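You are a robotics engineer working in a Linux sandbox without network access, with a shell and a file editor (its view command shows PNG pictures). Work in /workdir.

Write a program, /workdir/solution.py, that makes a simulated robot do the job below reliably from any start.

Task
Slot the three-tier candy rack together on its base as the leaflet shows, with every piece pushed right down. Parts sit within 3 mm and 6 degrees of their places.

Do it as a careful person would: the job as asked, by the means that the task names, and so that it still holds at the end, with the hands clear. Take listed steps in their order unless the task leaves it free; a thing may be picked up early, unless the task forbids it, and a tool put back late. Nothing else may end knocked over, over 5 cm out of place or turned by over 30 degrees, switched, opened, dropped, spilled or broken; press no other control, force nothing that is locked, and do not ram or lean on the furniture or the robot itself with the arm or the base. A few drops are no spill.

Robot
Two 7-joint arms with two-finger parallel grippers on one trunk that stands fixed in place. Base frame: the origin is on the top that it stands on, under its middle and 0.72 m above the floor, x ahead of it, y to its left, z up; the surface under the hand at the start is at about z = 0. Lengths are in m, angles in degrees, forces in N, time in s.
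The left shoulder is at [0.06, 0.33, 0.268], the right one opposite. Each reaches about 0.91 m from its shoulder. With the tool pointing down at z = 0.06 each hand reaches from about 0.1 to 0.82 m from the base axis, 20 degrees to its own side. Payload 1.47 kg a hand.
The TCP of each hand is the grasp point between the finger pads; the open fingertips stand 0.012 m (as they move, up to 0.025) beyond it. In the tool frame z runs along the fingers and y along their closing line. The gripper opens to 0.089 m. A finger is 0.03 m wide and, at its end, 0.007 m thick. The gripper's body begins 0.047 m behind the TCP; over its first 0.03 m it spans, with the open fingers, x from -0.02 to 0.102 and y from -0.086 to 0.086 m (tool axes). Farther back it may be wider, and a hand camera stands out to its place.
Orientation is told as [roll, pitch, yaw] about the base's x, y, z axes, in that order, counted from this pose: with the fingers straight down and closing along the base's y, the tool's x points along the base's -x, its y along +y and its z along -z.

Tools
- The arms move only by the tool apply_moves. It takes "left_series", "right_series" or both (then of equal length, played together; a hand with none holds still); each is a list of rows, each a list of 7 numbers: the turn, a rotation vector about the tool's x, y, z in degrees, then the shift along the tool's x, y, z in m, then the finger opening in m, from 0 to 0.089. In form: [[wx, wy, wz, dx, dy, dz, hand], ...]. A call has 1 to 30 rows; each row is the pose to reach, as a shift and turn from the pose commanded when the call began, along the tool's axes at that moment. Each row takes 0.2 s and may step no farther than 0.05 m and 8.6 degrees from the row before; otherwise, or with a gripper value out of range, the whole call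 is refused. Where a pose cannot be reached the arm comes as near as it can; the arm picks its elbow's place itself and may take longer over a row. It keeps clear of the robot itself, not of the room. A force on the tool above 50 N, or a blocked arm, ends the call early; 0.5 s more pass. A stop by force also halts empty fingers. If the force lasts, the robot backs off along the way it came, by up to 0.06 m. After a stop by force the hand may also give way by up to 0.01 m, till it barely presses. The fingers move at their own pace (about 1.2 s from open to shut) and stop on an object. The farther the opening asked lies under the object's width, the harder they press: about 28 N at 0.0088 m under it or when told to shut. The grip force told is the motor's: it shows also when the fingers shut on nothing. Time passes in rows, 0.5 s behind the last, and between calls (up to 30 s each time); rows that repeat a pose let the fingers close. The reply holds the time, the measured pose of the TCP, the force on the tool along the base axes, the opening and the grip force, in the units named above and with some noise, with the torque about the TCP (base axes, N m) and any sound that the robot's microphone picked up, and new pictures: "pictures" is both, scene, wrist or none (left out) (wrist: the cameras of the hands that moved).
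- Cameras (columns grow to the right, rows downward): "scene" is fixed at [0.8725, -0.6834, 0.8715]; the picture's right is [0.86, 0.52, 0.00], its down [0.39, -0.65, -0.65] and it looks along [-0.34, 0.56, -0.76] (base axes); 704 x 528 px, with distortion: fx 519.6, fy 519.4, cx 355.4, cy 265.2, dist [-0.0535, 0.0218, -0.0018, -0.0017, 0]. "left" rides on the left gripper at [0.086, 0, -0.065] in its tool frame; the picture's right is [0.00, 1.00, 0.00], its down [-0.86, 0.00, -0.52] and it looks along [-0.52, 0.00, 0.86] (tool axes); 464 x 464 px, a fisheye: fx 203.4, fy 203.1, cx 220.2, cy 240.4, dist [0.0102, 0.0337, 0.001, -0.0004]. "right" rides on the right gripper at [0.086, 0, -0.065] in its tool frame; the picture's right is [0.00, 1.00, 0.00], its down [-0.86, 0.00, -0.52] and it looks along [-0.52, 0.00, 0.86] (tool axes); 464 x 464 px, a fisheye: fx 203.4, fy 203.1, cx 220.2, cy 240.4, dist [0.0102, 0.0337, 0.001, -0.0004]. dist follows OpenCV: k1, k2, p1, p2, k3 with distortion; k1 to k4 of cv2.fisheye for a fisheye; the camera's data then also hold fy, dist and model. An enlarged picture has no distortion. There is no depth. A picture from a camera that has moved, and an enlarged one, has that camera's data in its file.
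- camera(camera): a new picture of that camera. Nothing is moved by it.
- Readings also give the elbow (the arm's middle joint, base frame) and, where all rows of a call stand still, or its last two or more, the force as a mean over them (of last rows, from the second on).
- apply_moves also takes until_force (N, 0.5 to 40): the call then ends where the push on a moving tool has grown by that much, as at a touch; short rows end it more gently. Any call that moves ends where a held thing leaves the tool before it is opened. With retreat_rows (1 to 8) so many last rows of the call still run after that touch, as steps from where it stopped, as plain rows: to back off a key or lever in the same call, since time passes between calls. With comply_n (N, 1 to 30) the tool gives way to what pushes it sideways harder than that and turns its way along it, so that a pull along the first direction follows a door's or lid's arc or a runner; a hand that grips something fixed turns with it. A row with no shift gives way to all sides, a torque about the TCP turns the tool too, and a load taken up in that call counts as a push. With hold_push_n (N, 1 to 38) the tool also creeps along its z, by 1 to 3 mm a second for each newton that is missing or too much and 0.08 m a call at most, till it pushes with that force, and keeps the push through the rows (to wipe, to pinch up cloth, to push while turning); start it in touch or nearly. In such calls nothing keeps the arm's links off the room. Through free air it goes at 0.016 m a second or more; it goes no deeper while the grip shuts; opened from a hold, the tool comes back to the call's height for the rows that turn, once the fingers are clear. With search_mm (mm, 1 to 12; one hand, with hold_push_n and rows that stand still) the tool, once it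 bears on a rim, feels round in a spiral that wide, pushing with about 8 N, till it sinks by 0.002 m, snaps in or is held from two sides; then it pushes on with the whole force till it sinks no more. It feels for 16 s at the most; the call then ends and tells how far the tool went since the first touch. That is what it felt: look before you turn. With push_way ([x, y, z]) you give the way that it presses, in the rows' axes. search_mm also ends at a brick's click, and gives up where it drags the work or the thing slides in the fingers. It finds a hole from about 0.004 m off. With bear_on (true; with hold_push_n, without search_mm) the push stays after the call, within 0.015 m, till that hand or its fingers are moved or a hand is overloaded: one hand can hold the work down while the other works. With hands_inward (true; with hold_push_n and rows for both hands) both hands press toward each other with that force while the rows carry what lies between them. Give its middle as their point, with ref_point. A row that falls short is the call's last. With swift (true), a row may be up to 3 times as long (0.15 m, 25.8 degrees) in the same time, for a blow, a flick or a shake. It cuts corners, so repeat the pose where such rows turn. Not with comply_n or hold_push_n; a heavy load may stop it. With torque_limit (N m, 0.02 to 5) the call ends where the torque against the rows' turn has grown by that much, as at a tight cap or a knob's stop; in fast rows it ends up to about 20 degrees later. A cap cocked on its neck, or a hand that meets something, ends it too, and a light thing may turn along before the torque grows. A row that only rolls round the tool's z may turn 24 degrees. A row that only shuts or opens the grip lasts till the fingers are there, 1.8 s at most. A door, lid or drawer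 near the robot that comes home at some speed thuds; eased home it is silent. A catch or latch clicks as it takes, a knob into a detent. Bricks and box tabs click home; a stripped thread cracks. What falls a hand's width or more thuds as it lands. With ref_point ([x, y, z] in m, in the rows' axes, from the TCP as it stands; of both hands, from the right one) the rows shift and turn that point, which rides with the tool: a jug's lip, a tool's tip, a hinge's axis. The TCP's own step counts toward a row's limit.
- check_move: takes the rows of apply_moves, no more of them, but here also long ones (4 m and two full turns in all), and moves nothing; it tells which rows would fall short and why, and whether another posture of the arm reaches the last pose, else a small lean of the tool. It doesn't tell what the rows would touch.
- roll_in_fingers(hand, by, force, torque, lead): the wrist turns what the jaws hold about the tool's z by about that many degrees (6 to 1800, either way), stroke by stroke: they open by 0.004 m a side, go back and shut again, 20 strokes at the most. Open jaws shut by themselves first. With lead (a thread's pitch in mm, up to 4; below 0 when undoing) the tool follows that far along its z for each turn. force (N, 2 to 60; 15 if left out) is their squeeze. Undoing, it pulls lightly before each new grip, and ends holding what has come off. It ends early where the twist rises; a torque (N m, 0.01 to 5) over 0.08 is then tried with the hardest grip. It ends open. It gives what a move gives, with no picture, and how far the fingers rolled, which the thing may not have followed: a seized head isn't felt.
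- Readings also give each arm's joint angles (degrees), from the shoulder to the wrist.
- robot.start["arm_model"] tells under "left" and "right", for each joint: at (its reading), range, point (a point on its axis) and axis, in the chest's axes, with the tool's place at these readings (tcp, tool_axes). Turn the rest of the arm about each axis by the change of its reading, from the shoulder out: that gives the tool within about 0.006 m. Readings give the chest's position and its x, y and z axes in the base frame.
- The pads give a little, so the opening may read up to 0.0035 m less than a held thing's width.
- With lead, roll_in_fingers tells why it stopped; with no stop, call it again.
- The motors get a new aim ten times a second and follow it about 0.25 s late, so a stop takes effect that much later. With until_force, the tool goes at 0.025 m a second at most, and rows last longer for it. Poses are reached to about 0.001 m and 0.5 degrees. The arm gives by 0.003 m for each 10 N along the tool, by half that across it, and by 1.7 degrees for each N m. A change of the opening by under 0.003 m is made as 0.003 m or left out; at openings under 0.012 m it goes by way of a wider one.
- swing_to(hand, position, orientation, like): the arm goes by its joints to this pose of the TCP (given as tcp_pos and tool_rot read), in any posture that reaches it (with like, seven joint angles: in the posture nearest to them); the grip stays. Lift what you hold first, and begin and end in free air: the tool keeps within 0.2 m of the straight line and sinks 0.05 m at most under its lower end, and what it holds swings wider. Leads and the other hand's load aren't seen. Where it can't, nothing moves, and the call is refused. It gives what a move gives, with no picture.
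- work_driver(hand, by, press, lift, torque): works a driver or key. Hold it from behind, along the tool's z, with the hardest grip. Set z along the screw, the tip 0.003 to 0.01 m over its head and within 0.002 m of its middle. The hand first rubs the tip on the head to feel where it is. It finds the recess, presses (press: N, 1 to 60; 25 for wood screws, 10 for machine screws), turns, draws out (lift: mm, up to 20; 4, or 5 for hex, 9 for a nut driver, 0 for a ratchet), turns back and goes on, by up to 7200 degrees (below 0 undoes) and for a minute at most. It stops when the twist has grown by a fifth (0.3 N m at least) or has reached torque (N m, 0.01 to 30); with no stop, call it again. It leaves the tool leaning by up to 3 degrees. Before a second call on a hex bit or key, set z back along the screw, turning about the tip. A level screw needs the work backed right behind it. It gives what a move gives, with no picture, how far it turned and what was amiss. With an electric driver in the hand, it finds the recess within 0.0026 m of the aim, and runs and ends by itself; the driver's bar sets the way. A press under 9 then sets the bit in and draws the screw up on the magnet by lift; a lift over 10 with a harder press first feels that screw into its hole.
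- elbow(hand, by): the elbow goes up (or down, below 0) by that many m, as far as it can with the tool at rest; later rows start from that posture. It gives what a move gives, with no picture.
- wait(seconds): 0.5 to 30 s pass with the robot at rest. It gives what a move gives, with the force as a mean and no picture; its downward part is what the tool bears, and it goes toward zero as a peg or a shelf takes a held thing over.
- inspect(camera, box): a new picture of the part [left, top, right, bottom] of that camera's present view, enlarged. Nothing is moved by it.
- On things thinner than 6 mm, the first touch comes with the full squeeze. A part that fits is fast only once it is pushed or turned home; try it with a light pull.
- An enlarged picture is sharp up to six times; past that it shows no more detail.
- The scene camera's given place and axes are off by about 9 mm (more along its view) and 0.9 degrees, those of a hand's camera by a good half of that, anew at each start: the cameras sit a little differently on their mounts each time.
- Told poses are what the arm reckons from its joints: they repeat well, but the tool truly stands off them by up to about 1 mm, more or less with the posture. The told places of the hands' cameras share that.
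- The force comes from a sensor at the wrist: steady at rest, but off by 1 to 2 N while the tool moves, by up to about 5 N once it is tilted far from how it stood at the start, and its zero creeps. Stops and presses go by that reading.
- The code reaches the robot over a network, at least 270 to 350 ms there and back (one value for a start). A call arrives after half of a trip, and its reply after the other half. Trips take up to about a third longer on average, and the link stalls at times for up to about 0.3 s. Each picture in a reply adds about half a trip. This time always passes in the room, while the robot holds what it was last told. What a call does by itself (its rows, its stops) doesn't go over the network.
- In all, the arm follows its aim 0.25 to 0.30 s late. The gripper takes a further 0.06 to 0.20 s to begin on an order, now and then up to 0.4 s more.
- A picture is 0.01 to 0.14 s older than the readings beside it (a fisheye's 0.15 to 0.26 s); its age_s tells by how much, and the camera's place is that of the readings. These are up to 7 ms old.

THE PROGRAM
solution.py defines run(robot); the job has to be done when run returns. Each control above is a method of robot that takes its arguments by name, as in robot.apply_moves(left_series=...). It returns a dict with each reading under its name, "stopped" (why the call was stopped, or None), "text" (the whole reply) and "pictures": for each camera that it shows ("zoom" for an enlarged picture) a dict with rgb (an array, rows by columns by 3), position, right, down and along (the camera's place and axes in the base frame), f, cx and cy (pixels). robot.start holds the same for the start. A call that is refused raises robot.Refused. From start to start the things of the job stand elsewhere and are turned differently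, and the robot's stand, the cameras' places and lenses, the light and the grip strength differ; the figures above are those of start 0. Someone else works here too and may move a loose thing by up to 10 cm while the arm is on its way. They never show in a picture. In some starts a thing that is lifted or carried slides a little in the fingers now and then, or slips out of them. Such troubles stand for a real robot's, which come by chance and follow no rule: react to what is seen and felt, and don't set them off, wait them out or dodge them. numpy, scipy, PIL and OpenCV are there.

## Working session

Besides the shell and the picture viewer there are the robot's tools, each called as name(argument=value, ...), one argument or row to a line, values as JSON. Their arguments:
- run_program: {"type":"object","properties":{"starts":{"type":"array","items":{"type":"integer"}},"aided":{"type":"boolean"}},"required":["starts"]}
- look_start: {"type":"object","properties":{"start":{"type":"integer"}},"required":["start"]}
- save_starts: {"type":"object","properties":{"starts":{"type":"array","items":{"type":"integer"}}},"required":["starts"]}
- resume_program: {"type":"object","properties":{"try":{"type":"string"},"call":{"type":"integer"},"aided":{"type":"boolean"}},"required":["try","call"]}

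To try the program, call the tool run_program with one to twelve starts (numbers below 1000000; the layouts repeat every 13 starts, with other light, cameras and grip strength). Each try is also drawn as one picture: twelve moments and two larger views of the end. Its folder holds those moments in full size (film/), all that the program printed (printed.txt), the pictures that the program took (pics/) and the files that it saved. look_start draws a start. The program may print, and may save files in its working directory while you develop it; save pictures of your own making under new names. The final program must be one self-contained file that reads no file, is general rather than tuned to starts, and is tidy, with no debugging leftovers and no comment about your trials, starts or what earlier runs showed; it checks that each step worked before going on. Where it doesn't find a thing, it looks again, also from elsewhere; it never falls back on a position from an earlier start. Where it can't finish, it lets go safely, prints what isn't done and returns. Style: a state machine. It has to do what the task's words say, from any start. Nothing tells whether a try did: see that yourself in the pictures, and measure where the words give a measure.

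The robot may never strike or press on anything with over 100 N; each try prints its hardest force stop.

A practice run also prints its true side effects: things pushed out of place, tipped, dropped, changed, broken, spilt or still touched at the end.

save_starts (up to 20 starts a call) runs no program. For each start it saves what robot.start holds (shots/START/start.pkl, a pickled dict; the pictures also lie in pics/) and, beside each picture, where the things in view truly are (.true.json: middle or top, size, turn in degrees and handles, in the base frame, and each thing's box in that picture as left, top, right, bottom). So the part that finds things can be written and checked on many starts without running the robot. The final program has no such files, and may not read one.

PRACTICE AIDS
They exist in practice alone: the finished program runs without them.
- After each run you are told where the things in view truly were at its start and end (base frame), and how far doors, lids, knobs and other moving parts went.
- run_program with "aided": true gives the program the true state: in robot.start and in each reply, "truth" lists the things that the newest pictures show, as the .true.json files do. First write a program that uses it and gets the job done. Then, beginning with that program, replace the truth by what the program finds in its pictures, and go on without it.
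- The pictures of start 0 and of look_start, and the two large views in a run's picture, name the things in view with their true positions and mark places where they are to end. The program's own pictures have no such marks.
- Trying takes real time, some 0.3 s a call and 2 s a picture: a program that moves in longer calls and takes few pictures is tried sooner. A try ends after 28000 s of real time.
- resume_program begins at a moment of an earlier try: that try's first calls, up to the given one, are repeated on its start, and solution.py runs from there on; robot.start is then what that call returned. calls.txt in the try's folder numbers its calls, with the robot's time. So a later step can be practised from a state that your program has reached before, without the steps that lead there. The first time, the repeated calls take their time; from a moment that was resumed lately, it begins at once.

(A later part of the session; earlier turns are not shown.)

run_program(
  starts=[154,155,156,157,158,159,160,161,162,163,164,165],
  aided=true,
)

```text
start 154: the program ran to its end; ended at 990 s after 447 calls; force stops 0; side effects: none; picture: runs/034_start154/film.png
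truly, at the start (base frame, m): stepped rack side middle [0.214, -0.15, 0.083], turned 45.0 degrees; stepped rack side middle [0.177, -0.113, 0.083], turned 45.0 degrees; slotted rack shelf middle [0.779, 0.134, 0.029], turned 45.0 degrees; slotted rack shelf middle [0.658, 0.254, 0.029], turned 45.0 degrees; slotted rack shelf middle [0.718, 0.194, 0.029], turned 45.0 degrees; rack lip middle [0.361, -0.297, 0.052], turned 45.0 degrees; rack lip middle [0.324, -0.26, 0.052], turned 45.0 degrees; rack lip middle [0.287, -0.223, 0.052], turned 45.0 degrees; rack header middle [0.25, -0.187, 0.07], turned 45.0 degrees; lane divider middle [0.536, 0.246, 0.033], turned 135.0 degrees; lane divider middle [0.569, 0.279, 0.033], turned 135.0 degrees; lane divider middle [0.601, 0.311, 0.033], turned 135.0 degrees; lane divider middle [0.634, 0.344, 0.033], turned 135.0 degrees; lane divider middle [0.666, 0.376, 0.033], turned 135.0 degrees; candy rack leaflet middle [0.482, 0.501, 0.133], turned 35.0 degrees; candy rack base middle [0.481, 0.007, 0.022], turned 45.0 degrees
truly, at the end (base frame, m): stepped rack side middle [0.41, -0.063, 0.084], turned 135.0 degrees; stepped rack side middle [0.552, 0.078, 0.084], turned 135.0 degrees; slotted rack shelf middle [0.481, 0.008, 0.109], turned 45.0 degrees; slotted rack shelf middle [0.525, -0.036, 0.084], turned 45.0 degrees; slotted rack shelf middle [0.437, 0.051, 0.134], turned 45.0 degrees; rack lip middle [0.547, -0.058, 0.067], turned 45.0 degrees; rack lip middle [0.503, -0.014, 0.092], turned 45.0 degrees; rack lip middle [0.459, 0.03, 0.117], turned 45.0 degrees; rack header middle [0.416, 0.073, 0.16], turned 45.0 degrees; lane divider middle [0.502, -0.059, 0.097], turned 135.0 degrees; lane divider middle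 [0.549, -0.013, 0.097], turned 135.0 degrees; lane divider middle [0.458, -0.016, 0.122], turned 135.0 degrees; lane divider middle [0.505, 0.031, 0.122], turned 135.0 degrees; lane divider middle [0.437, 0.051, 0.147], turned 136.0 degrees; candy rack leaflet middle [0.482, 0.501, 0.133], turned 35.0 degrees
The rack is assembled.
TRUE worst 1.6 mm, tilt 0, clock 989

start 155: the program ran to its end; ended at 1745 s after 678 calls; force stops 0; side effects: none; picture: runs/034_start155/film.png
truly, at the start (base frame, m): stepped rack side middle [0.457, -0.355, 0.083], turned 90.0 degrees; stepped rack side middle [0.405, -0.355, 0.083], turned 90.0 degrees; slotted rack shelf middle [0.656, 0.245, 0.029], turned 90.0 degrees; slotted rack shelf middle [0.486, 0.245, 0.029], turned 90.0 degrees; slotted rack shelf middle [0.571, 0.245, 0.029], turned 90.0 degrees; rack lip middle [0.665, -0.355, 0.052], turned 90.0 degrees; rack lip middle [0.613, -0.355, 0.052], turned 90.0 degrees; rack lip middle [0.561, -0.355, 0.052], turned 90.0 degrees; rack header middle [0.509, -0.355, 0.07], turned 90.0 degrees; lane divider middle [0.405, 0.153, 0.033], turned 180.0 degrees; lane divider middle [0.405, 0.199, 0.033], turned 180.0 degrees; lane divider middle [0.405, 0.245, 0.033], turned 180.0 degrees; lane divider middle [0.405, 0.291, 0.033], turned 180.0 degrees; lane divider middle [0.405, 0.337, 0.033], turned 180.0 degrees; candy rack leaflet middle [0.241, 0.255, 0.133], turned 90.0 degrees; candy rack base middle [0.535, -0.055, 0.022], turned 90.0 degrees
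truly, at the end (base frame, m): stepped rack side middle [0.535, -0.155, 0.084], turned 180.0 degrees; stepped rack side middle [0.535, 0.045, 0.084], turned -180.0 degrees; slotted rack shelf middle [0.535, -0.056, 0.109], turned 90.0 degrees; slotted rack shelf middle [0.597, -0.055, 0.084], turned 90.0 degrees; slotted rack shelf middle [0.473, -0.056, 0.134], turned 90.0 degrees; rack lip middle [0.628, -0.055, 0.067], turned 90.0 degrees; rack lip middle [0.566, -0.055, 0.092], turned 90.0 degrees; rack lip middle [0.504, -0.055, 0.117], turned 90.0 degrees; rack header middle [0.442, -0.055, 0.16], turned 90.0 degrees; lane divider middle [0.597, -0.088, 0.097], turned 180.0 degrees; lane divider middle [0.598, -0.022, 0.097], turned 180.0 degrees; lane divider middle [0.536, -0.089, 0.122], turned -180.0 degrees; lane divider middle [0.536, -0.023, 0.122], turned -180.0 degrees; lane divider middle [0.474, -0.056, 0.147], turned 180.0 degrees; painted trim middle [0.37, 0.76, 0.189], turned -90.0 degrees; routing template middle [0.22, 0.76, 0.189], turned -90.0 degrees
   TEXT 39 lift left side stopped in row 3 (right hand): the held thing left the tool; the commanded pose is now the measured one
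left side: it slipped out of the fingers
   MOVED 41 search left side stepped rack side to [-130. -306.   54.] 90 0 by 6
41 search left side 605.0 l [-130.1 -299.7  100.2] [  0.   0. -90.] LOST true-est [   0.1   -6.3 -101.2] tilt 0 cpu 336.8
left side: it is nowhere to be seen
195 search left side 753.3 r [-129.9 -305.6   -0.4] [  0.   0. -90.] loose true-est [-0.  -0.2 -0.6] tilt 0 cpu 113.0
lip 2: it slipped out of the fingers
   MOVED 398 search lip 2 rack lip to [ 115. -301.   20.] 84 90 by 15
   TEXT 399 search lip 2 stopped in row 1 (right hand): the held thing left the tool; the commanded pose is now the measured one
398 search lip 2 1149.2 r [  78.5 -297.5   20.7] [90.  0. 84.] loose true-est [-0.8  0.3 -0.4] tilt 90 cpu 41.9
424 hand_over lip 2 1213.2 l [-212.    23.5  323.8] [ 56. -42. 160.] loose true-est [-0.6 -0.1 -1.3] tilt 67 grip 4 w6 direct cpu 2.0
The rack is assembled.
TRUE worst 1.3 mm, tilt 0, clock 1744

start 156: the program ran to its end; ended at 965 s after 436 calls; force stops 0; side effects: none; picture: runs/034_start156/film.png
truly, at the start (base frame, m): stepped rack side middle [0.457, -0.355, 0.083], turned 90.0 degrees; stepped rack side middle [0.405, -0.355, 0.083], turned 90.0 degrees; slotted rack shelf middle [0.656, 0.245, 0.029], turned 90.0 degrees; slotted rack shelf middle [0.486, 0.245, 0.029], turned 90.0 degrees; slotted rack shelf middle [0.571, 0.245, 0.029], turned 90.0 degrees; rack lip middle [0.665, -0.355, 0.052], turned 90.0 degrees; rack lip middle [0.613, -0.355, 0.052], turned 90.0 degrees; rack lip middle [0.561, -0.355, 0.052], turned 90.0 degrees; rack header middle [0.509, -0.355, 0.07], turned 90.0 degrees; lane divider middle [0.405, 0.153, 0.033], turned 180.0 degrees; lane divider middle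 [0.405, 0.199, 0.033], turned 180.0 degrees; lane divider middle [0.405, 0.245, 0.033], turned 180.0 degrees; lane divider middle [0.405, 0.291, 0.033], turned 180.0 degrees; lane divider middle [0.405, 0.337, 0.033], turned 180.0 degrees; candy rack leaflet middle [0.249, 0.238, 0.133], turned 90.0 degrees; candy rack base middle [0.535, -0.055, 0.022], turned 90.0 degrees
truly, at the end (base frame, m): stepped rack side middle [0.535, -0.155, 0.084], turned 180.0 degrees; stepped rack side middle [0.535, 0.045, 0.084], turned 180.0 degrees; slotted rack shelf middle [0.535, -0.055, 0.109], turned 90.0 degrees; slotted rack shelf middle [0.597, -0.055, 0.084], turned 90.0 degrees; slotted rack shelf middle [0.473, -0.056, 0.134], turned 90.0 degrees; rack lip middle [0.628, -0.055, 0.067], turned 90.0 degrees; rack lip middle [0.566, -0.055, 0.092], turned 90.0 degrees; rack lip middle [0.504, -0.055, 0.117], turned 90.0 degrees; rack header middle [0.442, -0.055, 0.16], turned 90.0 degrees; lane divider middle [0.597, -0.089, 0.097], turned 180.0 degrees; lane divider middle [0.597, -0.022, 0.097], turned -180.0 degrees; lane divider middle [0.535, -0.088, 0.122], turned 180.0 degrees; lane divider middle [0.535, -0.023, 0.122], turned -180.0 degrees; lane divider middle [0.473, -0.056, 0.147], turned 180.0 degrees; painted trim middle [0.37, 0.76, 0.189], turned -90.0 degrees; routing template middle [0.22, 0.76, 0.189], turned -90.0 degrees
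The rack is assembled.
TRUE worst 1.3 mm, tilt 0, clock 963

start 157: the program ran to its end; ended at 1022 s after 444 calls; force stops 0; side effects: none; picture: runs/034_start157/film.png
truly, at the start (base frame, m): stepped rack side middle [0.214, -0.15, 0.083], turned 45.0 degrees; stepped rack side middle [0.177, -0.113, 0.083], turned 45.0 degrees; slotted rack shelf middle [0.779, 0.134, 0.029], turned 45.0 degrees; slotted rack shelf middle [0.658, 0.254, 0.029], turned 45.0 degrees; slotted rack shelf middle [0.718, 0.194, 0.029], turned 45.0 degrees; rack lip middle [0.361, -0.297, 0.052], turned 45.0 degrees; rack lip middle [0.324, -0.26, 0.052], turned 45.0 degrees; rack lip middle [0.287, -0.223, 0.052], turned 45.0 degrees; rack header middle [0.25, -0.187, 0.07], turned 45.0 degrees; lane divider middle [0.536, 0.246, 0.033], turned 135.0 degrees; lane divider middle [0.569, 0.279, 0.033], turned 135.0 degrees; lane divider middle [0.601, 0.311, 0.033], turned 135.0 degrees; lane divider middle [0.634, 0.344, 0.033], turned 135.0 degrees; lane divider middle [0.666, 0.376, 0.033], turned 135.0 degrees; candy rack base middle [0.481, 0.007, 0.022], turned 45.0 degrees; rack jig board middle [0.481, 0.007, 0.023], turned 45.0 degrees
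truly, at the end (base frame, m): stepped rack side middle [0.41, -0.064, 0.084], turned 135.0 degrees; stepped rack side middle [0.552, 0.078, 0.084], turned 135.0 degrees; slotted rack shelf middle [0.482, 0.007, 0.109], turned 45.0 degrees; slotted rack shelf middle [0.525, -0.037, 0.084], turned 45.0 degrees; slotted rack shelf middle [0.437, 0.051, 0.134], turned 45.0 degrees; rack lip middle [0.547, -0.058, 0.067], turned 45.0 degrees; rack lip middle [0.503, -0.015, 0.092], turned 45.0 degrees; rack lip middle [0.459, 0.029, 0.117], turned 45.0 degrees; rack header middle [0.416, 0.073, 0.16], turned 45.0 degrees; lane divider middle [0.502, -0.06, 0.097], turned 135.0 degrees; lane divider middle [0.549, -0.013, 0.097], turned 135.0 degrees; lane divider middle [0.458, -0.016, 0.122], turned 135.0 degrees; lane divider middle [0.505, 0.03, 0.122], turned 135.0 degrees; lane divider middle [0.437, 0.051, 0.147], turned 135.0 degrees; candy rack leaflet middle [0.534, 0.482, 0.133], turned 48.0 degrees
The rack is assembled.
TRUE worst 0.9 mm, tilt 0, clock 1021

start 158: the program ran to its end; ended at 1070 s after 416 calls; force stops 0; side effects: none; picture: runs/034_start158/film.png
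truly, at the start (base frame, m): stepped rack side middle [0.214, -0.15, 0.083], turned 45.0 degrees; stepped rack side middle [0.177, -0.113, 0.083], turned 45.0 degrees; slotted rack shelf middle [0.779, 0.134, 0.029], turned 45.0 degrees; slotted rack shelf middle [0.658, 0.254, 0.029], turned 45.0 degrees; slotted rack shelf middle [0.718, 0.194, 0.029], turned 45.0 degrees; rack lip middle [0.361, -0.297, 0.052], turned 45.0 degrees; rack lip middle [0.324, -0.26, 0.052], turned 45.0 degrees; rack lip middle [0.287, -0.223, 0.052], turned 45.0 degrees; rack header middle [0.25, -0.187, 0.07], turned 45.0 degrees; lane divider middle [0.536, 0.246, 0.033], turned 135.0 degrees; lane divider middle [0.569, 0.279, 0.033], turned 135.0 degrees; lane divider middle [0.601, 0.311, 0.033], turned 135.0 degrees; lane divider middle [0.634, 0.344, 0.033], turned 135.0 degrees; lane divider middle [0.666, 0.376, 0.033], turned 135.0 degrees; candy rack leaflet middle [0.495, 0.484, 0.133], turned 46.0 degrees; candy rack base middle [0.481, 0.007, 0.022], turned 45.0 degrees
truly, at the end (base frame, m): stepped rack side middle [0.41, -0.063, 0.084], turned 135.0 degrees; stepped rack side middle [0.552, 0.078, 0.084], turned 135.0 degrees; slotted rack shelf middle [0.481, 0.008, 0.109], turned 45.0 degrees; slotted rack shelf middle [0.524, -0.036, 0.084], turned 45.0 degrees; slotted rack shelf middle [0.437, 0.052, 0.134], turned 45.0 degrees; rack lip middle [0.547, -0.058, 0.067], turned 45.0 degrees; rack lip middle [0.503, -0.014, 0.092], turned 45.0 degrees; rack lip middle [0.459, 0.03, 0.117], turned 45.0 degrees; rack header middle [0.25, -0.186, 0.07], turned 45.0 degrees; lane divider middle [0.536, 0.246, 0.033], turned 135.0 degrees; lane divider middle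 [0.569, 0.279, 0.033], turned 135.0 degrees; lane divider middle [0.601, 0.311, 0.033], turned 135.0 degrees; lane divider middle [0.634, 0.344, 0.033], turned 135.0 degrees; lane divider middle [0.666, 0.376, 0.033], turned 135.0 degrees; candy rack leaflet middle [0.495, 0.484, 0.133], turned 46.0 degrees
lip 3: it stops 56 mm above its seat
lip 3: it stops 12 mm above its seat
lip 3: it stops 12 mm above its seat
lip 3: it stops 12 mm above its seat
lip 3: it stops 12 mm above its seat
lip 3: it stops 12 mm above its seat
lip 3: it stops 11 mm above its seat
lip 3: it stops 11 mm above its seat
lip 3: it stops 11 mm above its seat
   MOVED 402 inspect  rack lip to [-32.2   0.8  88. ] 90 0 by 67
Not done: lip 3, header, divider 1, divider 2, divider 3, divider 4, divider 5

start 159: the program ran to its end; ended at 1095 s after 479 calls; force stops 0; side effects: none; picture: runs/034_start159/film.png
truly, at the start (base frame, m): stepped rack side middle [0.457, -0.355, 0.083], turned 90.0 degrees; stepped rack side middle [0.405, -0.355, 0.083], turned 90.0 degrees; slotted rack shelf middle [0.656, 0.245, 0.029], turned 90.0 degrees; slotted rack shelf middle [0.486, 0.245, 0.029], turned 90.0 degrees; slotted rack shelf middle [0.571, 0.245, 0.029], turned 90.0 degrees; rack lip middle [0.665, -0.355, 0.052], turned 90.0 degrees; rack lip middle [0.613, -0.355, 0.052], turned 90.0 degrees; rack lip middle [0.561, -0.355, 0.052], turned 90.0 degrees; rack header middle [0.509, -0.355, 0.07], turned 90.0 degrees; lane divider middle [0.405, 0.153, 0.033], turned 180.0 degrees; lane divider middle [0.405, 0.199, 0.033], turned 180.0 degrees; lane divider middle [0.405, 0.245, 0.033], turned 180.0 degrees; lane divider middle [0.405, 0.291, 0.033],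 turned 180.0 degrees; lane divider middle [0.405, 0.337, 0.033], turned 180.0 degrees; candy rack leaflet middle [0.227, 0.277, 0.133], turned 88.0 degrees; candy rack base middle [0.535, -0.055, 0.022], turned 90.0 degrees
truly, at the end (base frame, m): stepped rack side middle [0.535, -0.156, 0.084], turned -180.0 degrees; stepped rack side middle [0.535, 0.044, 0.084], turned -180.0 degrees; slotted rack shelf middle [0.535, -0.056, 0.109], turned 90.0 degrees; slotted rack shelf middle [0.597, -0.056, 0.084], turned 90.0 degrees; slotted rack shelf middle [0.473, -0.056, 0.134], turned 90.0 degrees; rack lip middle [0.628, -0.056, 0.067], turned 90.0 degrees; rack lip middle [0.566, -0.056, 0.092], turned 90.0 degrees; rack lip middle [0.504, -0.056, 0.117], turned 90.0 degrees; rack header middle [0.442, -0.056, 0.16], turned 90.0 degrees; lane divider middle [0.597, -0.089, 0.097], turned -180.0 degrees; lane divider middle [0.598, -0.023, 0.097], turned -179.0 degrees; lane divider middle [0.536, -0.089, 0.122], turned -180.0 degrees; lane divider middle [0.536, -0.023, 0.122], turned -180.0 degrees; lane divider middle [0.473, -0.056, 0.147], turned 180.0 degrees; painted trim middle [0.37, 0.76, 0.189], turned -90.0 degrees; routing template middle [0.22, 0.76, 0.189], turned -90.0 degrees
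divider 5: it slipped out of the fingers
   MOVED 411 search divider 5 lane divider to [-111.  241.   -2.] 174 90 by 24
411 search divider 5 954.7 l [-110.2  250.5   -1.6] [-90.  -1. 174.] loose true-est [ 0.2 -0.5 -0.4] tilt 90 cpu 36.5
436 hand_over divider 5 1017.8 r [-155.6   59.7  317.5] [ -44.   -1. -180.] loose true-est [1.4 0.6 1.1] tilt 44 grip 6 w6 direct cpu 1.2
The rack is assembled.
TRUE worst 1.3 mm, tilt 0, clock 1094

start 160: the program ran to its end; ended at 1070 s after 464 calls; force stops 0; side effects: none; picture: runs/034_start160/film.png
truly, at the start (base frame, m): stepped rack side middle [0.457, -0.355, 0.083], turned 90.0 degrees; stepped rack side middle [0.405, -0.355, 0.083], turned 90.0 degrees; slotted rack shelf middle [0.656, 0.245, 0.029], turned 90.0 degrees; slotted rack shelf middle [0.486, 0.245, 0.029], turned 90.0 degrees; slotted rack shelf middle [0.571, 0.245, 0.029], turned 90.0 degrees; rack lip middle [0.665, -0.355, 0.052], turned 90.0 degrees; rack lip middle [0.613, -0.355, 0.052], turned 90.0 degrees; rack lip middle [0.561, -0.355, 0.052], turned 90.0 degrees; rack header middle [0.509, -0.355, 0.07], turned 90.0 degrees; lane divider middle [0.405, 0.153, 0.033], turned 180.0 degrees; lane divider middle [0.405, 0.199, 0.033], turned 180.0 degrees; lane divider middle [0.405, 0.245, 0.033], turned 180.0 degrees; lane divider middle [0.405, 0.291, 0.033], turned 180.0 degrees; lane divider middle [0.405, 0.337, 0.033], turned 180.0 degrees; candy rack leaflet middle [0.23, 0.291, 0.133], turned 90.0 degrees; candy rack base middle [0.535, -0.055, 0.022], turned 90.0 degrees
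truly, at the end (base frame, m): stepped rack side middle [0.535, -0.155, 0.084], turned -180.0 degrees; stepped rack side middle [0.535, 0.045, 0.084], turned 180.0 degrees; slotted rack shelf middle [0.535, -0.055, 0.109], turned 90.0 degrees; slotted rack shelf middle [0.597, -0.055, 0.084], turned 90.0 degrees; slotted rack shelf middle [0.473, -0.056, 0.134], turned 90.0 degrees; rack lip middle [0.628, -0.055, 0.067], turned 90.0 degrees; rack lip middle [0.566, -0.055, 0.092], turned 90.0 degrees; rack lip middle [0.504, -0.055, 0.117], turned 90.0 degrees; rack header middle [0.442, -0.055, 0.16], turned 90.0 degrees; lane divider middle [0.598, -0.089, 0.097], turned -180.0 degrees; lane divider middle [0.598, -0.023, 0.097], turned 180.0 degrees; lane divider middle [0.536, -0.088, 0.122], turned -180.0 degrees; lane divider middle [0.535, -0.022, 0.122], turned -180.0 degrees; lane divider middle [0.473, -0.056, 0.147], turned -180.0 degrees; painted trim middle [0.37, 0.76, 0.189], turned -90.0 degrees; routing template middle [0.22, 0.76, 0.189], turned -90.0 degrees
   TEXT 166 lift lip 1 stopped in row 8 (right hand): the held thing left the tool; the commanded pose is now the measured one
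lip 1: it slipped out of the fingers
168 search lip 1 429.9 r [ 129.3 -301.   -14.7] [ -0.  -0. -90.] loose true-est [ 0.7 -0.   0.2] tilt 0 cpu 50.6
The rack is assembled.
TRUE worst 1.3 mm, tilt 0, clock 1069

start 161: the program ran to its end; ended at 1031 s after 466 calls; force stops 0; side effects: none; picture: runs/034_start161/film.png
truly, at the start (base frame, m): stepped rack side middle [0.214, -0.15, 0.083], turned 45.0 degrees; stepped rack side middle [0.177, -0.113, 0.083], turned 45.0 degrees; slotted rack shelf middle [0.779, 0.134, 0.029], turned 45.0 degrees; slotted rack shelf middle [0.658, 0.254, 0.029], turned 45.0 degrees; slotted rack shelf middle [0.718, 0.194, 0.029], turned 45.0 degrees; rack lip middle [0.361, -0.297, 0.052], turned 45.0 degrees; rack lip middle [0.324, -0.26, 0.052], turned 45.0 degrees; rack lip middle [0.287, -0.223, 0.052], turned 45.0 degrees; rack header middle [0.25, -0.187, 0.07], turned 45.0 degrees; lane divider middle [0.536, 0.246, 0.033], turned 135.0 degrees; lane divider middle [0.569, 0.279, 0.033], turned 135.0 degrees; lane divider middle [0.601, 0.311, 0.033], turned 135.0 degrees; lane divider middle [0.634, 0.344, 0.033], turned 135.0 degrees; lane divider middle [0.666, 0.376, 0.033], turned 135.0 degrees; candy rack leaflet middle [0.523, 0.469, 0.133], turned 47.0 degrees; candy rack base middle [0.481, 0.007, 0.022], turned 45.0 degrees
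truly, at the end (base frame, m): stepped rack side middle [0.41, -0.064, 0.084], turned 135.0 degrees; stepped rack side middle [0.552, 0.078, 0.084], turned 135.0 degrees; slotted rack shelf middle [0.482, 0.007, 0.109], turned 45.0 degrees; slotted rack shelf middle [0.525, -0.037, 0.084], turned 45.0 degrees; slotted rack shelf middle [0.437, 0.051, 0.134], turned 45.0 degrees; rack lip middle [0.547, -0.059, 0.067], turned 45.0 degrees; rack lip middle [0.503, -0.015, 0.092], turned 45.0 degrees; rack lip middle [0.459, 0.029, 0.117], turned 45.0 degrees; rack header middle [0.416, 0.073, 0.16], turned 45.0 degrees; lane divider middle [0.502, -0.061, 0.097], turned 135.0 degrees; lane divider middle [0.549, -0.014, 0.097], turned 135.0 degrees; lane divider middle [0.458, -0.017, 0.122], turned 135.0 degrees; lane divider middle [0.505, 0.03, 0.122], turned 135.0 degrees; lane divider middle [0.438, 0.05, 0.147], turned 135.0 degrees; candy rack leaflet middle [0.523, 0.469, 0.133], turned 47.0 degrees
divider 1: it slipped out of the fingers
304 search divider 1 678.9 l [-131.1  208.2   -5.1] [-1.  0. -0.] loose true-est [-0.1  0.4  0.1] tilt 0 cpu 36.9
The rack is assembled.
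TRUE worst 0.8 mm, tilt 0, clock 1030

start 162: the program ran to its end; ended at 969 s after 441 calls; force stops 0; side effects: none; picture: runs/034_start162/film.png
truly, at the start (base frame, m): stepped rack side middle [0.214, -0.15, 0.083], turned 45.0 degrees; stepped rack side middle [0.177, -0.113, 0.083], turned 45.0 degrees; slotted rack shelf middle [0.779, 0.134, 0.029], turned 45.0 degrees; slotted rack shelf middle [0.658, 0.254, 0.029], turned 45.0 degrees; slotted rack shelf middle [0.718, 0.194, 0.029], turned 45.0 degrees; rack lip middle [0.361, -0.297, 0.052], turned 45.0 degrees; rack lip middle [0.324, -0.26, 0.052], turned 45.0 degrees; rack lip middle [0.287, -0.223, 0.052], turned 45.0 degrees; rack header middle [0.25, -0.187, 0.07], turned 45.0 degrees; lane divider middle [0.536, 0.246, 0.033], turned 135.0 degrees; lane divider middle [0.569, 0.279, 0.033], turned 135.0 degrees; lane divider middle [0.601, 0.311, 0.033], turned 135.0 degrees; lane divider middle [0.634, 0.344, 0.033], turned 135.0 degrees; lane divider middle [0.666, 0.376, 0.033], turned 135.0 degrees; candy rack base middle [0.481, 0.007, 0.022], turned 45.0 degrees; rack jig board middle [0.481, 0.007, 0.023], turned 45.0 degrees
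truly, at the end (base frame, m): stepped rack side middle [0.41, -0.063, 0.084], turned 135.0 degrees; stepped rack side middle [0.552, 0.078, 0.084], turned 135.0 degrees; slotted rack shelf middle [0.481, 0.007, 0.109], turned 45.0 degrees; slotted rack shelf middle [0.525, -0.037, 0.084], turned 45.0 degrees; slotted rack shelf middle [0.438, 0.051, 0.134], turned 45.0 degrees; rack lip middle [0.547, -0.058, 0.067], turned 45.0 degrees; rack lip middle [0.503, -0.014, 0.092], turned 45.0 degrees; rack lip middle [0.459, 0.03, 0.117], turned 45.0 degrees; rack header middle [0.416, 0.073, 0.16], turned 45.0 degrees; lane divider middle [0.502, -0.06, 0.097], turned 135.0 degrees; lane divider middle [0.549, -0.013, 0.097], turned 135.0 degrees; lane divider middle [0.458, -0.016, 0.122], turned 135.0 degrees; lane divider middle [0.505, 0.031, 0.122], turned 135.0 degrees; lane divider middle [0.438, 0.051, 0.147], turned 135.0 degrees; candy rack leaflet middle [0.493, 0.499, 0.133], turned 34.0 degrees
The rack is assembled.
TRUE worst 1.2 mm, tilt 0, clock 968

start 163: the program ran to its end; ended at 987 s after 440 calls; force stops 0; side effects: none; picture: runs/034_start163/film.png
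truly, at the start (base frame, m): stepped rack side middle [0.214, -0.15, 0.083], turned 45.0 degrees; stepped rack side middle [0.177, -0.113, 0.083], turned 45.0 degrees; slotted rack shelf middle [0.779, 0.134, 0.029], turned 45.0 degrees; slotted rack shelf middle [0.658, 0.254, 0.029], turned 45.0 degrees; slotted rack shelf middle [0.718, 0.194, 0.029], turned 45.0 degrees; rack lip middle [0.361, -0.297, 0.052], turned 45.0 degrees; rack lip middle [0.324, -0.26, 0.052], turned 45.0 degrees; rack lip middle [0.287, -0.223, 0.052], turned 45.0 degrees; rack header middle [0.25, -0.187, 0.07], turned 45.0 degrees; lane divider middle [0.536, 0.246, 0.033], turned 135.0 degrees; lane divider middle [0.569, 0.279, 0.033], turned 135.0 degrees; lane divider middle [0.601, 0.311, 0.033], turned 135.0 degrees; lane divider middle [0.634, 0.344, 0.033], turned 135.0 degrees; lane divider middle [0.666, 0.376, 0.033], turned 135.0 degrees; candy rack base middle [0.481, 0.007, 0.022], turned 45.0 degrees; rack jig board middle [0.481, 0.007, 0.023], turned 45.0 degrees
truly, at the end (base frame, m): stepped rack side middle [0.41, -0.063, 0.084], turned 135.0 degrees; stepped rack side middle [0.552, 0.078, 0.084], turned 135.0 degrees; slotted rack shelf middle [0.482, 0.007, 0.109], turned 45.0 degrees; slotted rack shelf middle [0.525, -0.036, 0.084], turned 45.0 degrees; slotted rack shelf middle [0.437, 0.051, 0.134], turned 45.0 degrees; rack lip middle [0.547, -0.058, 0.067], turned 45.0 degrees; rack lip middle [0.503, -0.014, 0.092], turned 45.0 degrees; rack lip middle [0.459, 0.029, 0.117], turned 45.0 degrees; rack header middle [0.416, 0.073, 0.16], turned 45.0 degrees; lane divider middle [0.502, -0.06, 0.097], turned 135.0 degrees; lane divider middle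 [0.549, -0.013, 0.097], turned 135.0 degrees; lane divider middle [0.459, -0.016, 0.122], turned 135.0 degrees; lane divider middle [0.505, 0.031, 0.122], turned 135.0 degrees; lane divider middle [0.437, 0.051, 0.147], turned 136.0 degrees; candy rack leaflet middle [0.473, 0.504, 0.133], turned 43.0 degrees
The rack is assembled.
TRUE worst 1.6 mm, tilt 0, clock 985

start 164: the program ran to its end; ended at 1142 s after 491 calls; force stops 0; side effects: none; picture: runs/034_start164/film.png
truly, at the start (base frame, m): stepped rack side middle [0.214, -0.15, 0.083], turned 45.0 degrees; stepped rack side middle [0.177, -0.113, 0.083], turned 45.0 degrees; slotted rack shelf middle [0.779, 0.134, 0.029], turned 45.0 degrees; slotted rack shelf middle [0.657, 0.252, 0.029], turned 45.0 degrees; slotted rack shelf middle [0.718, 0.194, 0.029], turned 45.0 degrees; rack lip middle [0.361, -0.297, 0.052], turned 45.0 degrees; rack lip middle [0.324, -0.26, 0.052], turned 45.0 degrees; rack lip middle [0.287, -0.223, 0.052], turned 45.0 degrees; rack header middle [0.25, -0.187, 0.07], turned 45.0 degrees; lane divider middle [0.536, 0.246, 0.033], turned 135.0 degrees; lane divider middle [0.569, 0.279, 0.033], turned 135.0 degrees; lane divider middle [0.6, 0.31, 0.033], turned 136.0 degrees; candy rack base middle [0.481, 0.007, 0.022], turned 45.0 degrees; rack jig board middle [0.481, 0.007, 0.023], turned 45.0 degrees; candy rack leaflet middle [0.576, 0.483, 0.093], turned 152.0 degrees
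truly, at the end (base frame, m): stepped rack side middle [0.41, -0.063, 0.084], turned 135.0 degrees; stepped rack side middle [0.552, 0.078, 0.084], turned 135.0 degrees; slotted rack shelf middle [0.481, 0.007, 0.109], turned 45.0 degrees; slotted rack shelf middle [0.525, -0.037, 0.084], turned 45.0 degrees; slotted rack shelf middle [0.437, 0.051, 0.134], turned 45.0 degrees; rack lip middle [0.547, -0.058, 0.067], turned 45.0 degrees; rack lip middle [0.503, -0.015, 0.092], turned 45.0 degrees; rack lip middle [0.459, 0.029, 0.117], turned 45.0 degrees; rack header middle [0.416, 0.073, 0.16], turned 45.0 degrees; lane divider middle [0.502, -0.06, 0.097], turned 135.0 degrees; lane divider middle [0.549, -0.014, 0.097], turned 135.0 degrees; lane divider middle [0.458, -0.016, 0.122], turned 135.0 degrees; lane divider middle [0.505, 0.031, 0.122], turned 135.0 degrees; lane divider middle [0.437, 0.051, 0.147], turned 135.0 degrees; candy rack leaflet middle [0.58, 0.486, 0.088], turned 153.0 degrees
   MOVED 34 find leaflet lane divider to [-131.2  347.3    4. ] 180 4 by 49
   MOVED 34 find leaflet lane divider to [-130.5  391.9    4. ] 180 0 by 45
   MOVED 44 scout leaflet candy rack leaflet to [-444.5  394.7   47. ] 197 99 by 176
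   MOVED 467 scout leaflet candy rack leaflet to [-269.1  408.8   59. ] 198 94 by 7
The rack is assembled.
TRUE worst 1.1 mm, tilt 0, clock 1140

start 165: the program ran to its end; ended at 1169 s after 499 calls; force stops 0; side effects: none; picture: runs/034_start165/film.png
truly, at the start (base frame, m): stepped rack side middle [0.214, -0.15, 0.083], turned 45.0 degrees; stepped rack side middle [0.177, -0.113, 0.083], turned 45.0 degrees; slotted rack shelf middle [0.779, 0.132, 0.029], turned 45.0 degrees; slotted rack shelf middle [0.659, 0.253, 0.029], turned 45.0 degrees; slotted rack shelf middle [0.719, 0.193, 0.029], turned 45.0 degrees; rack lip middle [0.361, -0.297, 0.052], turned 45.0 degrees; rack lip middle [0.324, -0.261, 0.052], turned 45.0 degrees; rack lip middle [0.287, -0.224, 0.052], turned 45.0 degrees; rack header middle [0.251, -0.187, 0.07], turned 45.0 degrees; lane divider middle [0.537, 0.245, 0.033], turned 135.0 degrees; lane divider middle [0.57, 0.278, 0.033], turned 135.0 degrees; lane divider middle [0.603, 0.31, 0.033], turned 135.0 degrees; lane divider middle [0.636, 0.342, 0.033], turned 135.0 degrees; lane divider middle [0.665, 0.37, 0.036], turned 137.0 degrees; candy rack base middle [0.481, 0.006, 0.022], turned 45.0 degrees; rack jig board middle [0.482, 0.006, 0.023], turned 45.0 degrees
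truly, at the end (base frame, m): stepped rack side middle [0.411, -0.064, 0.084], turned 135.0 degrees; stepped rack side middle [0.552, 0.077, 0.084], turned 135.0 degrees; slotted rack shelf middle [0.482, 0.007, 0.109], turned 45.0 degrees; slotted rack shelf middle [0.526, -0.037, 0.084], turned 45.0 degrees; slotted rack shelf middle [0.438, 0.051, 0.134], turned 45.0 degrees; rack lip middle [0.547, -0.059, 0.067], turned 45.0 degrees; rack lip middle [0.503, -0.015, 0.092], turned 45.0 degrees; rack lip middle [0.46, 0.029, 0.117], turned 45.0 degrees; rack header middle [0.416, 0.073, 0.16], turned 45.0 degrees; lane divider middle [0.502, -0.061, 0.097], turned 135.0 degrees; lane divider middle [0.549, -0.014, 0.097], turned 135.0 degrees; lane divider middle [0.459, -0.017, 0.122], turned 134.0 degrees; lane divider middle [0.506, 0.03, 0.122], turned 135.0 degrees; lane divider middle [0.438, 0.05, 0.147], turned 135.0 degrees; candy rack leaflet middle [0.762, 0.458, 0.247], turned -142.0 degrees
   MOVED 44 scout leaflet candy rack leaflet to [-339.8  505.   205. ] -93 38 by 218
   MOVED 59 find left side candy rack leaflet to [-342.7  503.6  203. ] -90 37 by 4
divider 5: it is not where it was
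   MOVED 440 grasp divider 5 lane divider to [-128.4  392.6    4. ] 182 1 by 7
The rack is assembled.
TRUE worst 1.0 mm, tilt 0, clock 1168
```

```bash
cd /workdir/dev; grep -n "lip 3" -A0 /workdir/runs/034_start158/notes.txt | head -3; awk '/choose lip 3/{f=1} f' /workdir/runs/034_start158/notes.txt | grep -v placed | cut -c1-220 | head -60
```

```text
176:213 find lip 3 509.7 r [  25.3 -301.6  -15.2] [ 0.  0. 90.]  true-est [-0.3  2.   0.7] tilt 0 grip 3 w6 direct cpu 0.2
--
178:217 approach lip 3 512.1 r [  25.4 -301.5  -15.3] [ 0.  0. 90.]  true-est [-0.3  1.8  0.8] tilt 0 grip 3 w6 direct cpu 0.1
402 choose lip 3 1046.0  cpu 0.0
   MOVED 402 inspect  rack lip to [-32.2   0.8  88. ] 90 0 by 67
      match side [ 0.1 -0.5  0.2 -0.3  0.   0.2] err [0.1 0.1 0.1 0.1 0.  0. ] sup 0.85 slots 0.00 seen 0.38
      match side [  0.1  -0.5 -11.8  -0.4   0.    0.2] err [0.1 0.1 0.1 0.1 0.  0. ] sup 0.85 slots 0.00 seen 0.38
      match side [ 0.   0.4  0.1  0.2 -0.   0. ] err [0.1 0.2 0.1 0.1 0.1 0. ] sup 0.84 slots 0.00 seen 0.33
      match side [  0.    0.4 -11.9   0.2  -0.    0. ] err [0.1 0.2 0.1 0.1 0.1 0. ] sup 0.84 slots 0.00 seen 0.33
      match two-slot shelf [ 0.   0.1 -0.5  0.3 -0.  -0. ] err [0.  0.1 0.1 0.3 0.  0. ] sup 0.97 slots 0.97 seen 0.68
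      match two-slot shelf [  0.    0.1 -12.5   0.4  -0.   -0. ] err [0.  0.1 0.1 0.3 0.  0. ] sup 0.97 slots 0.97 seen 0.68
      match two-slot shelf [-0.1 -0.1 -0.4 -0.1 -0.1  0. ] err [0.  0.1 0.1 0.3 0.  0. ] sup 0.94 slots 0.95 seen 0.80
      match two-slot shelf [ -0.1  -0.1 -12.4  -0.2  -0.1   0. ] err [0.  0.1 0.1 0.3 0.  0. ] sup 0.94 slots 0.95 seen 0.80
      match one-slot shelf [-0.1  0.1 -0.1  0.2 -0.  -0.1] err [0.  0.  0.1 0.3 0.  0. ] sup 0.97 slots 0.96 seen 0.76
      match one-slot shelf [ -0.1   0.1 -12.1   0.3  -0.   -0.1] err [0.  0.  0.1 0.3 0.  0. ] sup 0.97 slots 0.96 seen 0.76
      match lip [-0.1  0.2 -0.3  0.4  0.1 -0. ] err [0.1 0.2 0.1 0.2 0.1 0. ] sup 0.97 slots 0.00 seen 0.42
      match lip [ -0.1   0.2 -12.3   0.4   0.1  -0. ] err [0.1 0.2 0.1 0.2 0.1 0. ] sup 0.97 slots 0.00 seen 0.42
      match lip [-0.3  0.1 -0.   0.1  0.1 -0.1] err [0.1 0.2 0.1 0.1 0.1 0. ] sup 0.95 slots 0.00 seen 0.44
      match lip [ -0.3   0.1 -12.    0.1   0.1  -0.1] err [0.1 0.2 0.1 0.1 0.1 0. ] sup 0.95 slots 0.00 seen 0.44
402 inspect  1069.2  cpu 5.7
417 finish lip 2 1069.2  cpu 0.0
Not done: lip 3, header, divider 1, divider 2, divider 3, divider 4, divider 5
```

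```bash
cd /workdir/dev; sed -n 172,260p /workdir/runs/034_start158/notes.txt | cut -c1-220
```

```text
      match lip [  0.2   0.1 -12.1   0.1   0.   -0. ] err [0.1 0.1 0.1 0.1 0.1 0. ] sup 0.82 slots 0.00 seen 0.34
209 release lip 2 498.3  true-est [-1.   0.8  0.1] tilt 0 cpu 1.3
213 choose lip 2 498.3  cpu 0.0
      match lip [-1.6  0.7 -0.2 -0.  -0.  -0.2] err [0.8 0.6 1.  0.5 0.5 0.1] sup 0.85 slots 0.00 seen 0.32
213 find lip 3 509.7 r [  25.3 -301.6  -15.2] [ 0.  0. 90.]  true-est [-0.3  2.   0.7] tilt 0 grip 3 w6 direct cpu 0.2
      match lip [ 0.2 -0.  -0.1  0.   0.  -0. ] err [0.4 0.3 0.5 0.2 0.2 0.1] sup 0.81 slots 0.00 seen 0.32
217 approach lip 3 512.1 r [  25.4 -301.5  -15.3] [ 0.  0. 90.]  true-est [-0.3  1.8  0.8] tilt 0 grip 3 w6 direct cpu 0.1
218 grasp lip 3 517.7 at [-301.7  -57.2  -64.8   -0.4    0.1   -0. ] F [-0.8  0.3  0.7] true-est [-0.9  1.9 -0.1] tilt 1 cpu 0.0
220 lift lip 3 521.9 at [-301.2  -56.8   85.4   -0.4    0.1   -0. ] F [-0.6  0.1  0.1] true-est [-0.5  1.5 -0.3] tilt 1 cpu 0.0
      placed f2046 [-0.35, 1.63, 0.58, 0.08, 0.0, 0.02]
      placed f354 [0.29, -0.18, 0.8, 0.13, -0.01, 0.07]
      measure 227 slip [ 1.7 -0.6  0.1 -0.4  0.1 -0.2] drift [ 0.2  0.6 -0.4 -0.  -0.1  0. ]
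222 transport lip 3 531.6 at [  1.5  -2.5 103.8  -0.6   0.    0.1] F [-0.8  0.   0.3] true-est [-0.5  0.8 -0.7] tilt 0 cpu 3.2
      placed f2105 [-1.01, 2.48, 1.14, 0.14, 0.03, -0.04]
      placed f400 [0.26, -0.62, 0.74, 0.09, -0.02, 0.05]
      measure 231 slip [ 1.5  0.  -0.3 -0.1  0.2 -0.2] drift [ 0.5 -0.1  0.  -0.2 -0.1  0. ]
228 align lip 3 539.5 at [ 0.3 -1.9 68.5  0.  -0.2  0.1] F [-0.8  0.   0.7] true-est [-1.   0.  -0.4] tilt 0 cpu 3.1
      placed f2165 [-0.95, 1.83, 1.27, 0.1, 0.03, -0.01]
      placed f431 [-0.18, -1.3, 0.93, 0.01, 0.02, 0.01]
      measure 237 slip [  0.7  -0.5 -12.5   0.1   0.9   0.2] drift [ 0.3  0.4  0.1 -0.1 -0.1  0. ]
232 insert lip 3 550.4 at [ 2.5  1.5 56.4  0.4 -1.3 -0.3] F [-0.5  0.1  1.3] true-est [-0.7 -0.1  2.7] tilt 0 cpu 3.0
lip 3: it stops 56 mm above its seat
238 recover lip 3 559.9 at [ 2.6  1.5 56.4  0.4 -1.4 -0.3] F [-0.4  0.3  0.4] true-est [-0.7 -0.1  2.7] tilt 0 cpu 0.0
240 lift lip 3 562.4 at [ 2.6  1.2 92.8  0.4 -1.3 -0.3] F [-0.8  0.3  0.1] true-est [-0.3  0.6  2.3] tilt 0 cpu 0.0
      placed f2028 [-0.8, 2.15, 1.01, 0.11, 0.02, 0.0]
      placed f349 [0.69, -0.58, 0.98, 0.09, -0.03, 0.04]
      measure 246 slip [  1.7  -0.5 -14.9  -0.2  -0.5  -0.2] drift [ 0.3  0.4 -0.1 -0.  -0.1  0. ]
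241 transport lip 3 570.3 at [ -0.9  -3.7 110.1  -0.4   1.7   0.1] F [-1.1  0.6  0.2] true-est [-1.1 -0.   0. ] tilt 2 cpu 3.0
      placed f2105 [-1.09, 1.96, 1.27, 0.11, 0.03, -0.03]
      placed f402 [0.6, -0.8, 0.86, 0.08, -0.01, 0.04]
      measure 250 slip [  1.5   0.  -15.    0.1  -0.5  -0.1] drift [ 0.3  0.2  0.  -0.  -0.1  0. ]
247 align lip 3 578.1 at [-0.5 -2.1 68.2  0.3  0.2 -0. ] F [-1.1  0.5  0.1] true-est [-1.4  0.5 -0.1] tilt 0 cpu 3.0
      placed f2230 [-0.6, 1.72, 1.97, 0.09, 0.0, 0.01]
      placed f473 [0.36, -1.61, 0.6, 0.01, 0.01, -0.01]
      measure 256 slip [  2.2  -0.1 -15.3  -0.   -0.2  -0.3] drift [-0.6  0.2  0.3  0.  -0.1 -0.1]
251 insert lip 3 613.5 at [ 3.9  0.6 12.1  0.2 -0.3  0.8] F [-3.5 -0.1  8.3] true-est [-0.8  0.  -0. ] tilt 0 cpu 3.2
lip 3: it stops 12 mm above its seat
258 recover lip 3 618.9 at [ 3.8  0.6 12.1  0.2 -0.4  0.8] F [-3.5 -0.2  8.2] true-est [-0.8  0.1 -0. ] tilt 0 cpu 0.0
260 lift lip 3 621.4 at [ 2.3 -1.4 43.8  0.1 -0.2  0.3] F [-0.7  0.8  0.4] true-est [-0.6  0.8 -0.7] tilt 0 cpu 0.0
      placed f2065 [-0.15, -0.22, 0.47, 0.0, 0.02, -0.05]
      placed f363 [0.57, -0.53, 1.3, 0.13, -0.01, -0.02]
      measure 266 slip [  1.6   0.1 -15.3   0.   -0.5  -0.2] drift [ 0.2 -0.7  0.4 -0.2 -0.1 -0. ]
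261 transport lip 3 629.6 at [-2.6 -3.7 98.6 -0.4  0.7 -0.5] F [-0.7  1.1  0.3] true-est [-0.5  0.2 -0.5] tilt 1 cpu 4.1
      placed f2105 [0.38, -0.7, 0.68, -0.03, -0.01, -0.02]
      placed f400 [0.91, -0.05, 1.48, 0.19, -0.07, 0.03]
      measure 270 slip [  1.6   0.1 -15.5   0.   -0.4  -0.1] drift [ 0.2 -0.5  0.4 -0.2 -0.2 -0.1]
267 align lip 3 638.1 at [ 0.2 -2.2 68.5  0.1 -0.1 -0.4] F [-0.6  0.6  0.3] true-est [ 0.1  0.  -0.4] tilt 0 cpu 3.9
      placed f2230 [-0.59, 0.63, 1.79, 0.09, -0.0, -0.14]
      placed f478 [1.69, -2.6, 1.73, 0.03, -0.1, -0.15]
      measure 276 slip [  1.6   0.1 -15.1   0.3  -0.5  -0.2] drift [-0.8  0.2  0.3  0.  -0.1 -0.2]
271 insert lip 3 675.0 at [ 2.4  1.  12.1  0.9  0.4  0.6] F [-3.5 -0.4  6.3] true-est [-0.8  1.  -0. ] tilt 0 cpu 3.4
lip 3: it stops 12 mm above its seat
278 recover lip 3 680.3 at [ 2.4  0.9 12.1  0.9  0.3  0.6] F [-3.4 -0.6  6.4] true-est [-0.2  0.3 -0. ] tilt 0 cpu 0.0
280 lift lip 3 682.8 at [ 1.7 -2.1 43.7  0.9  0.3  0.2] F [-0.9  0.6 -0.4] true-est [-0.4  1.1 -0.6] tilt 1 cpu 0.0
      placed f2046 [1.84, -0.38, 1.07, 0.0, -0.08, -0.03]
      placed f363 [0.98, -0.08, 1.17, 0.16, -0.02, -0.04]
      measure 286 slip [  1.5  -0.2 -15.1  -0.1  -0.5  -0.3] drift [ 0.2 -0.7  0.3 -0.1 -0.1 -0.1]
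281 transport lip 3 691.0 at [-0.8 -4.1 98.9 -0.6  0.2 -0.6] F [-1.1  0.7 -0.1] true-est [ 0.7  0.1 -0.8] tilt 1 cpu 3.3
      placed f2105 [2.05, -0.91, 0.9, -0.03, -0.09, -0.02]
      placed f400 [0.89, 0.36, 1.27, 0.21, -0.02, -0.0]
      measure 290 slip [  1.7   0.1 -15.6   0.   -0.6  -0.1] drift [ 0.1 -0.9  0.6 -0.2 -0.2 -0.1]
287 align lip 3 698.7 at [-0.3 -2.2 68.9 -0.1  0.  -0.2] F [-0.7  0.6  0. ] true-est [ 0.2  0.4 -0.8] tilt 0 cpu 3.0
      placed f2230 [-0.51, 1.0, 1.13, 0.07, 0.03, 0.0]
      placed f479 [0.87, -1.48, 1.12, 0.01, -0.03, -0.07]
      measure 296 slip [  1.4  -0.  -15.1  -0.   -0.4  -0.4] drift [-0.  -0.4  0.3  0.  -0.1 -0. ]
291 insert lip 3 734.5 at [ 3.4  0.7 12.   0.2 -0.3  0.7] F [-4.5  0.1  7.4] true-est [-0.7  0.5  0.1] tilt 0 cpu 3.3
lip 3: it stops 12 mm above its seat
298 recover lip 3 739.9 at [ 3.2  0.7 12.   0.2 -0.3  0.8] F [-4.2 -0.1  7.5] true-est [ 0.  -0.  -0.9] tilt 0 cpu 0.0
300 lift lip 3 742.4 at [ 2.  -2.8 43.2 -0.2 -0.4  0.4] F [-1.   0.6 -0.2] true-est [ 0.3  0.5 -0.1] tilt 0 cpu 0.0
      placed f2046 [0.85, 0.18, 1.34, 0.04, -0.03, 0.02]
      placed f359 [1.38, 0.03, 1.46, 0.13, -0.03, 0.03]
      measure 306 slip [  1.4  -0.4 -15.   -0.1  -0.4  -0.2] drift [ 0.2 -0.8  0.3 -0.1 -0.2 -0. ]
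301 transport lip 3 750.5 at [-1.  -4.2 98.8 -0.6  0.2 -0.7] F [-1.2  0.6  0. ] true-est [ 0.6  0.4 -0.7] tilt 1 cpu 4.1
      placed f2105 [1.17, -0.5, 1.31, 0.0, -0.04, 0.02]
      placed f398 [1.07, 0.41, 1.55, 0.18, -0.0, 0.07]
      measure 310 slip [  1.5  -0.4 -15.5  -0.3  -0.4  -0.2] drift [ 0.  -0.9  0.6 -0.1 -0.2 -0. ]
307 align lip 3 759.1 at [-0.  -2.  68.6 -0.2 -0.2  0. ] F [-1.1  0.6  0. ] true-est [ 0.4  0.3 -0.5] tilt 0 cpu 4.4
      placed f2208 [0.06, 0.88, 1.31, 0.08, 0.0, -0.03]
      placed f470 [0.9, -1.55, 1.08, -0.01, 0.04, -0.06]
      measure 316 slip [  1.4  -0.1 -15.   -0.1  -0.3  -0.4] drift [-0.2 -0.6  0.3  0.1 -0.1 -0. ]
311 insert lip 3 796.1 at [ 3.7  0.2 12.   0.7 -0.9  0.5] F [-4.8  0.1  7.4] true-est [-0.   0.6 -0.9] tilt 1 cpu 3.3
lip 3: it stops 12 mm above its seat
318 recover lip 3 801.5 at [ 3.4  0.2 12.   0.8 -0.8  0.4] F [-4.9  0.1  7.4] true-est [-0.1  0.8 -0.9] tilt 1 cpu 0.0
320 lift lip 3 804.0 at [ 1.8 -2.6 42.9  0.3 -0.6  0.2] F [-0.8  0.7 -0.2] true-est [-0.5  0.1 -0.8] tilt 0 cpu 0.0
      placed f2046 [0.88, 0.15, 1.83, 0.05, -0.03, 0.02]
      placed f359 [1.44, -0.11, 1.29, 0.16, -0.02, 0.05]
      measure 326 slip [  1.7  -0.5 -14.8  -0.2  -0.9  -0.1] drift [-0.2 -0.8  0.1 -0.1 -0.2 -0. ]
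321 transport lip 3 812.1 at [-2.  -3.4 98.1 -0.6  0.8 -0.5] F [-0.8  0.9 -0.3] true-est [ 0.7  0.2 -0. ] tilt 1 cpu 3.2
      placed f2105 [1.21, -0.69, 1.76, -0.0, -0.05, 0.04]
```

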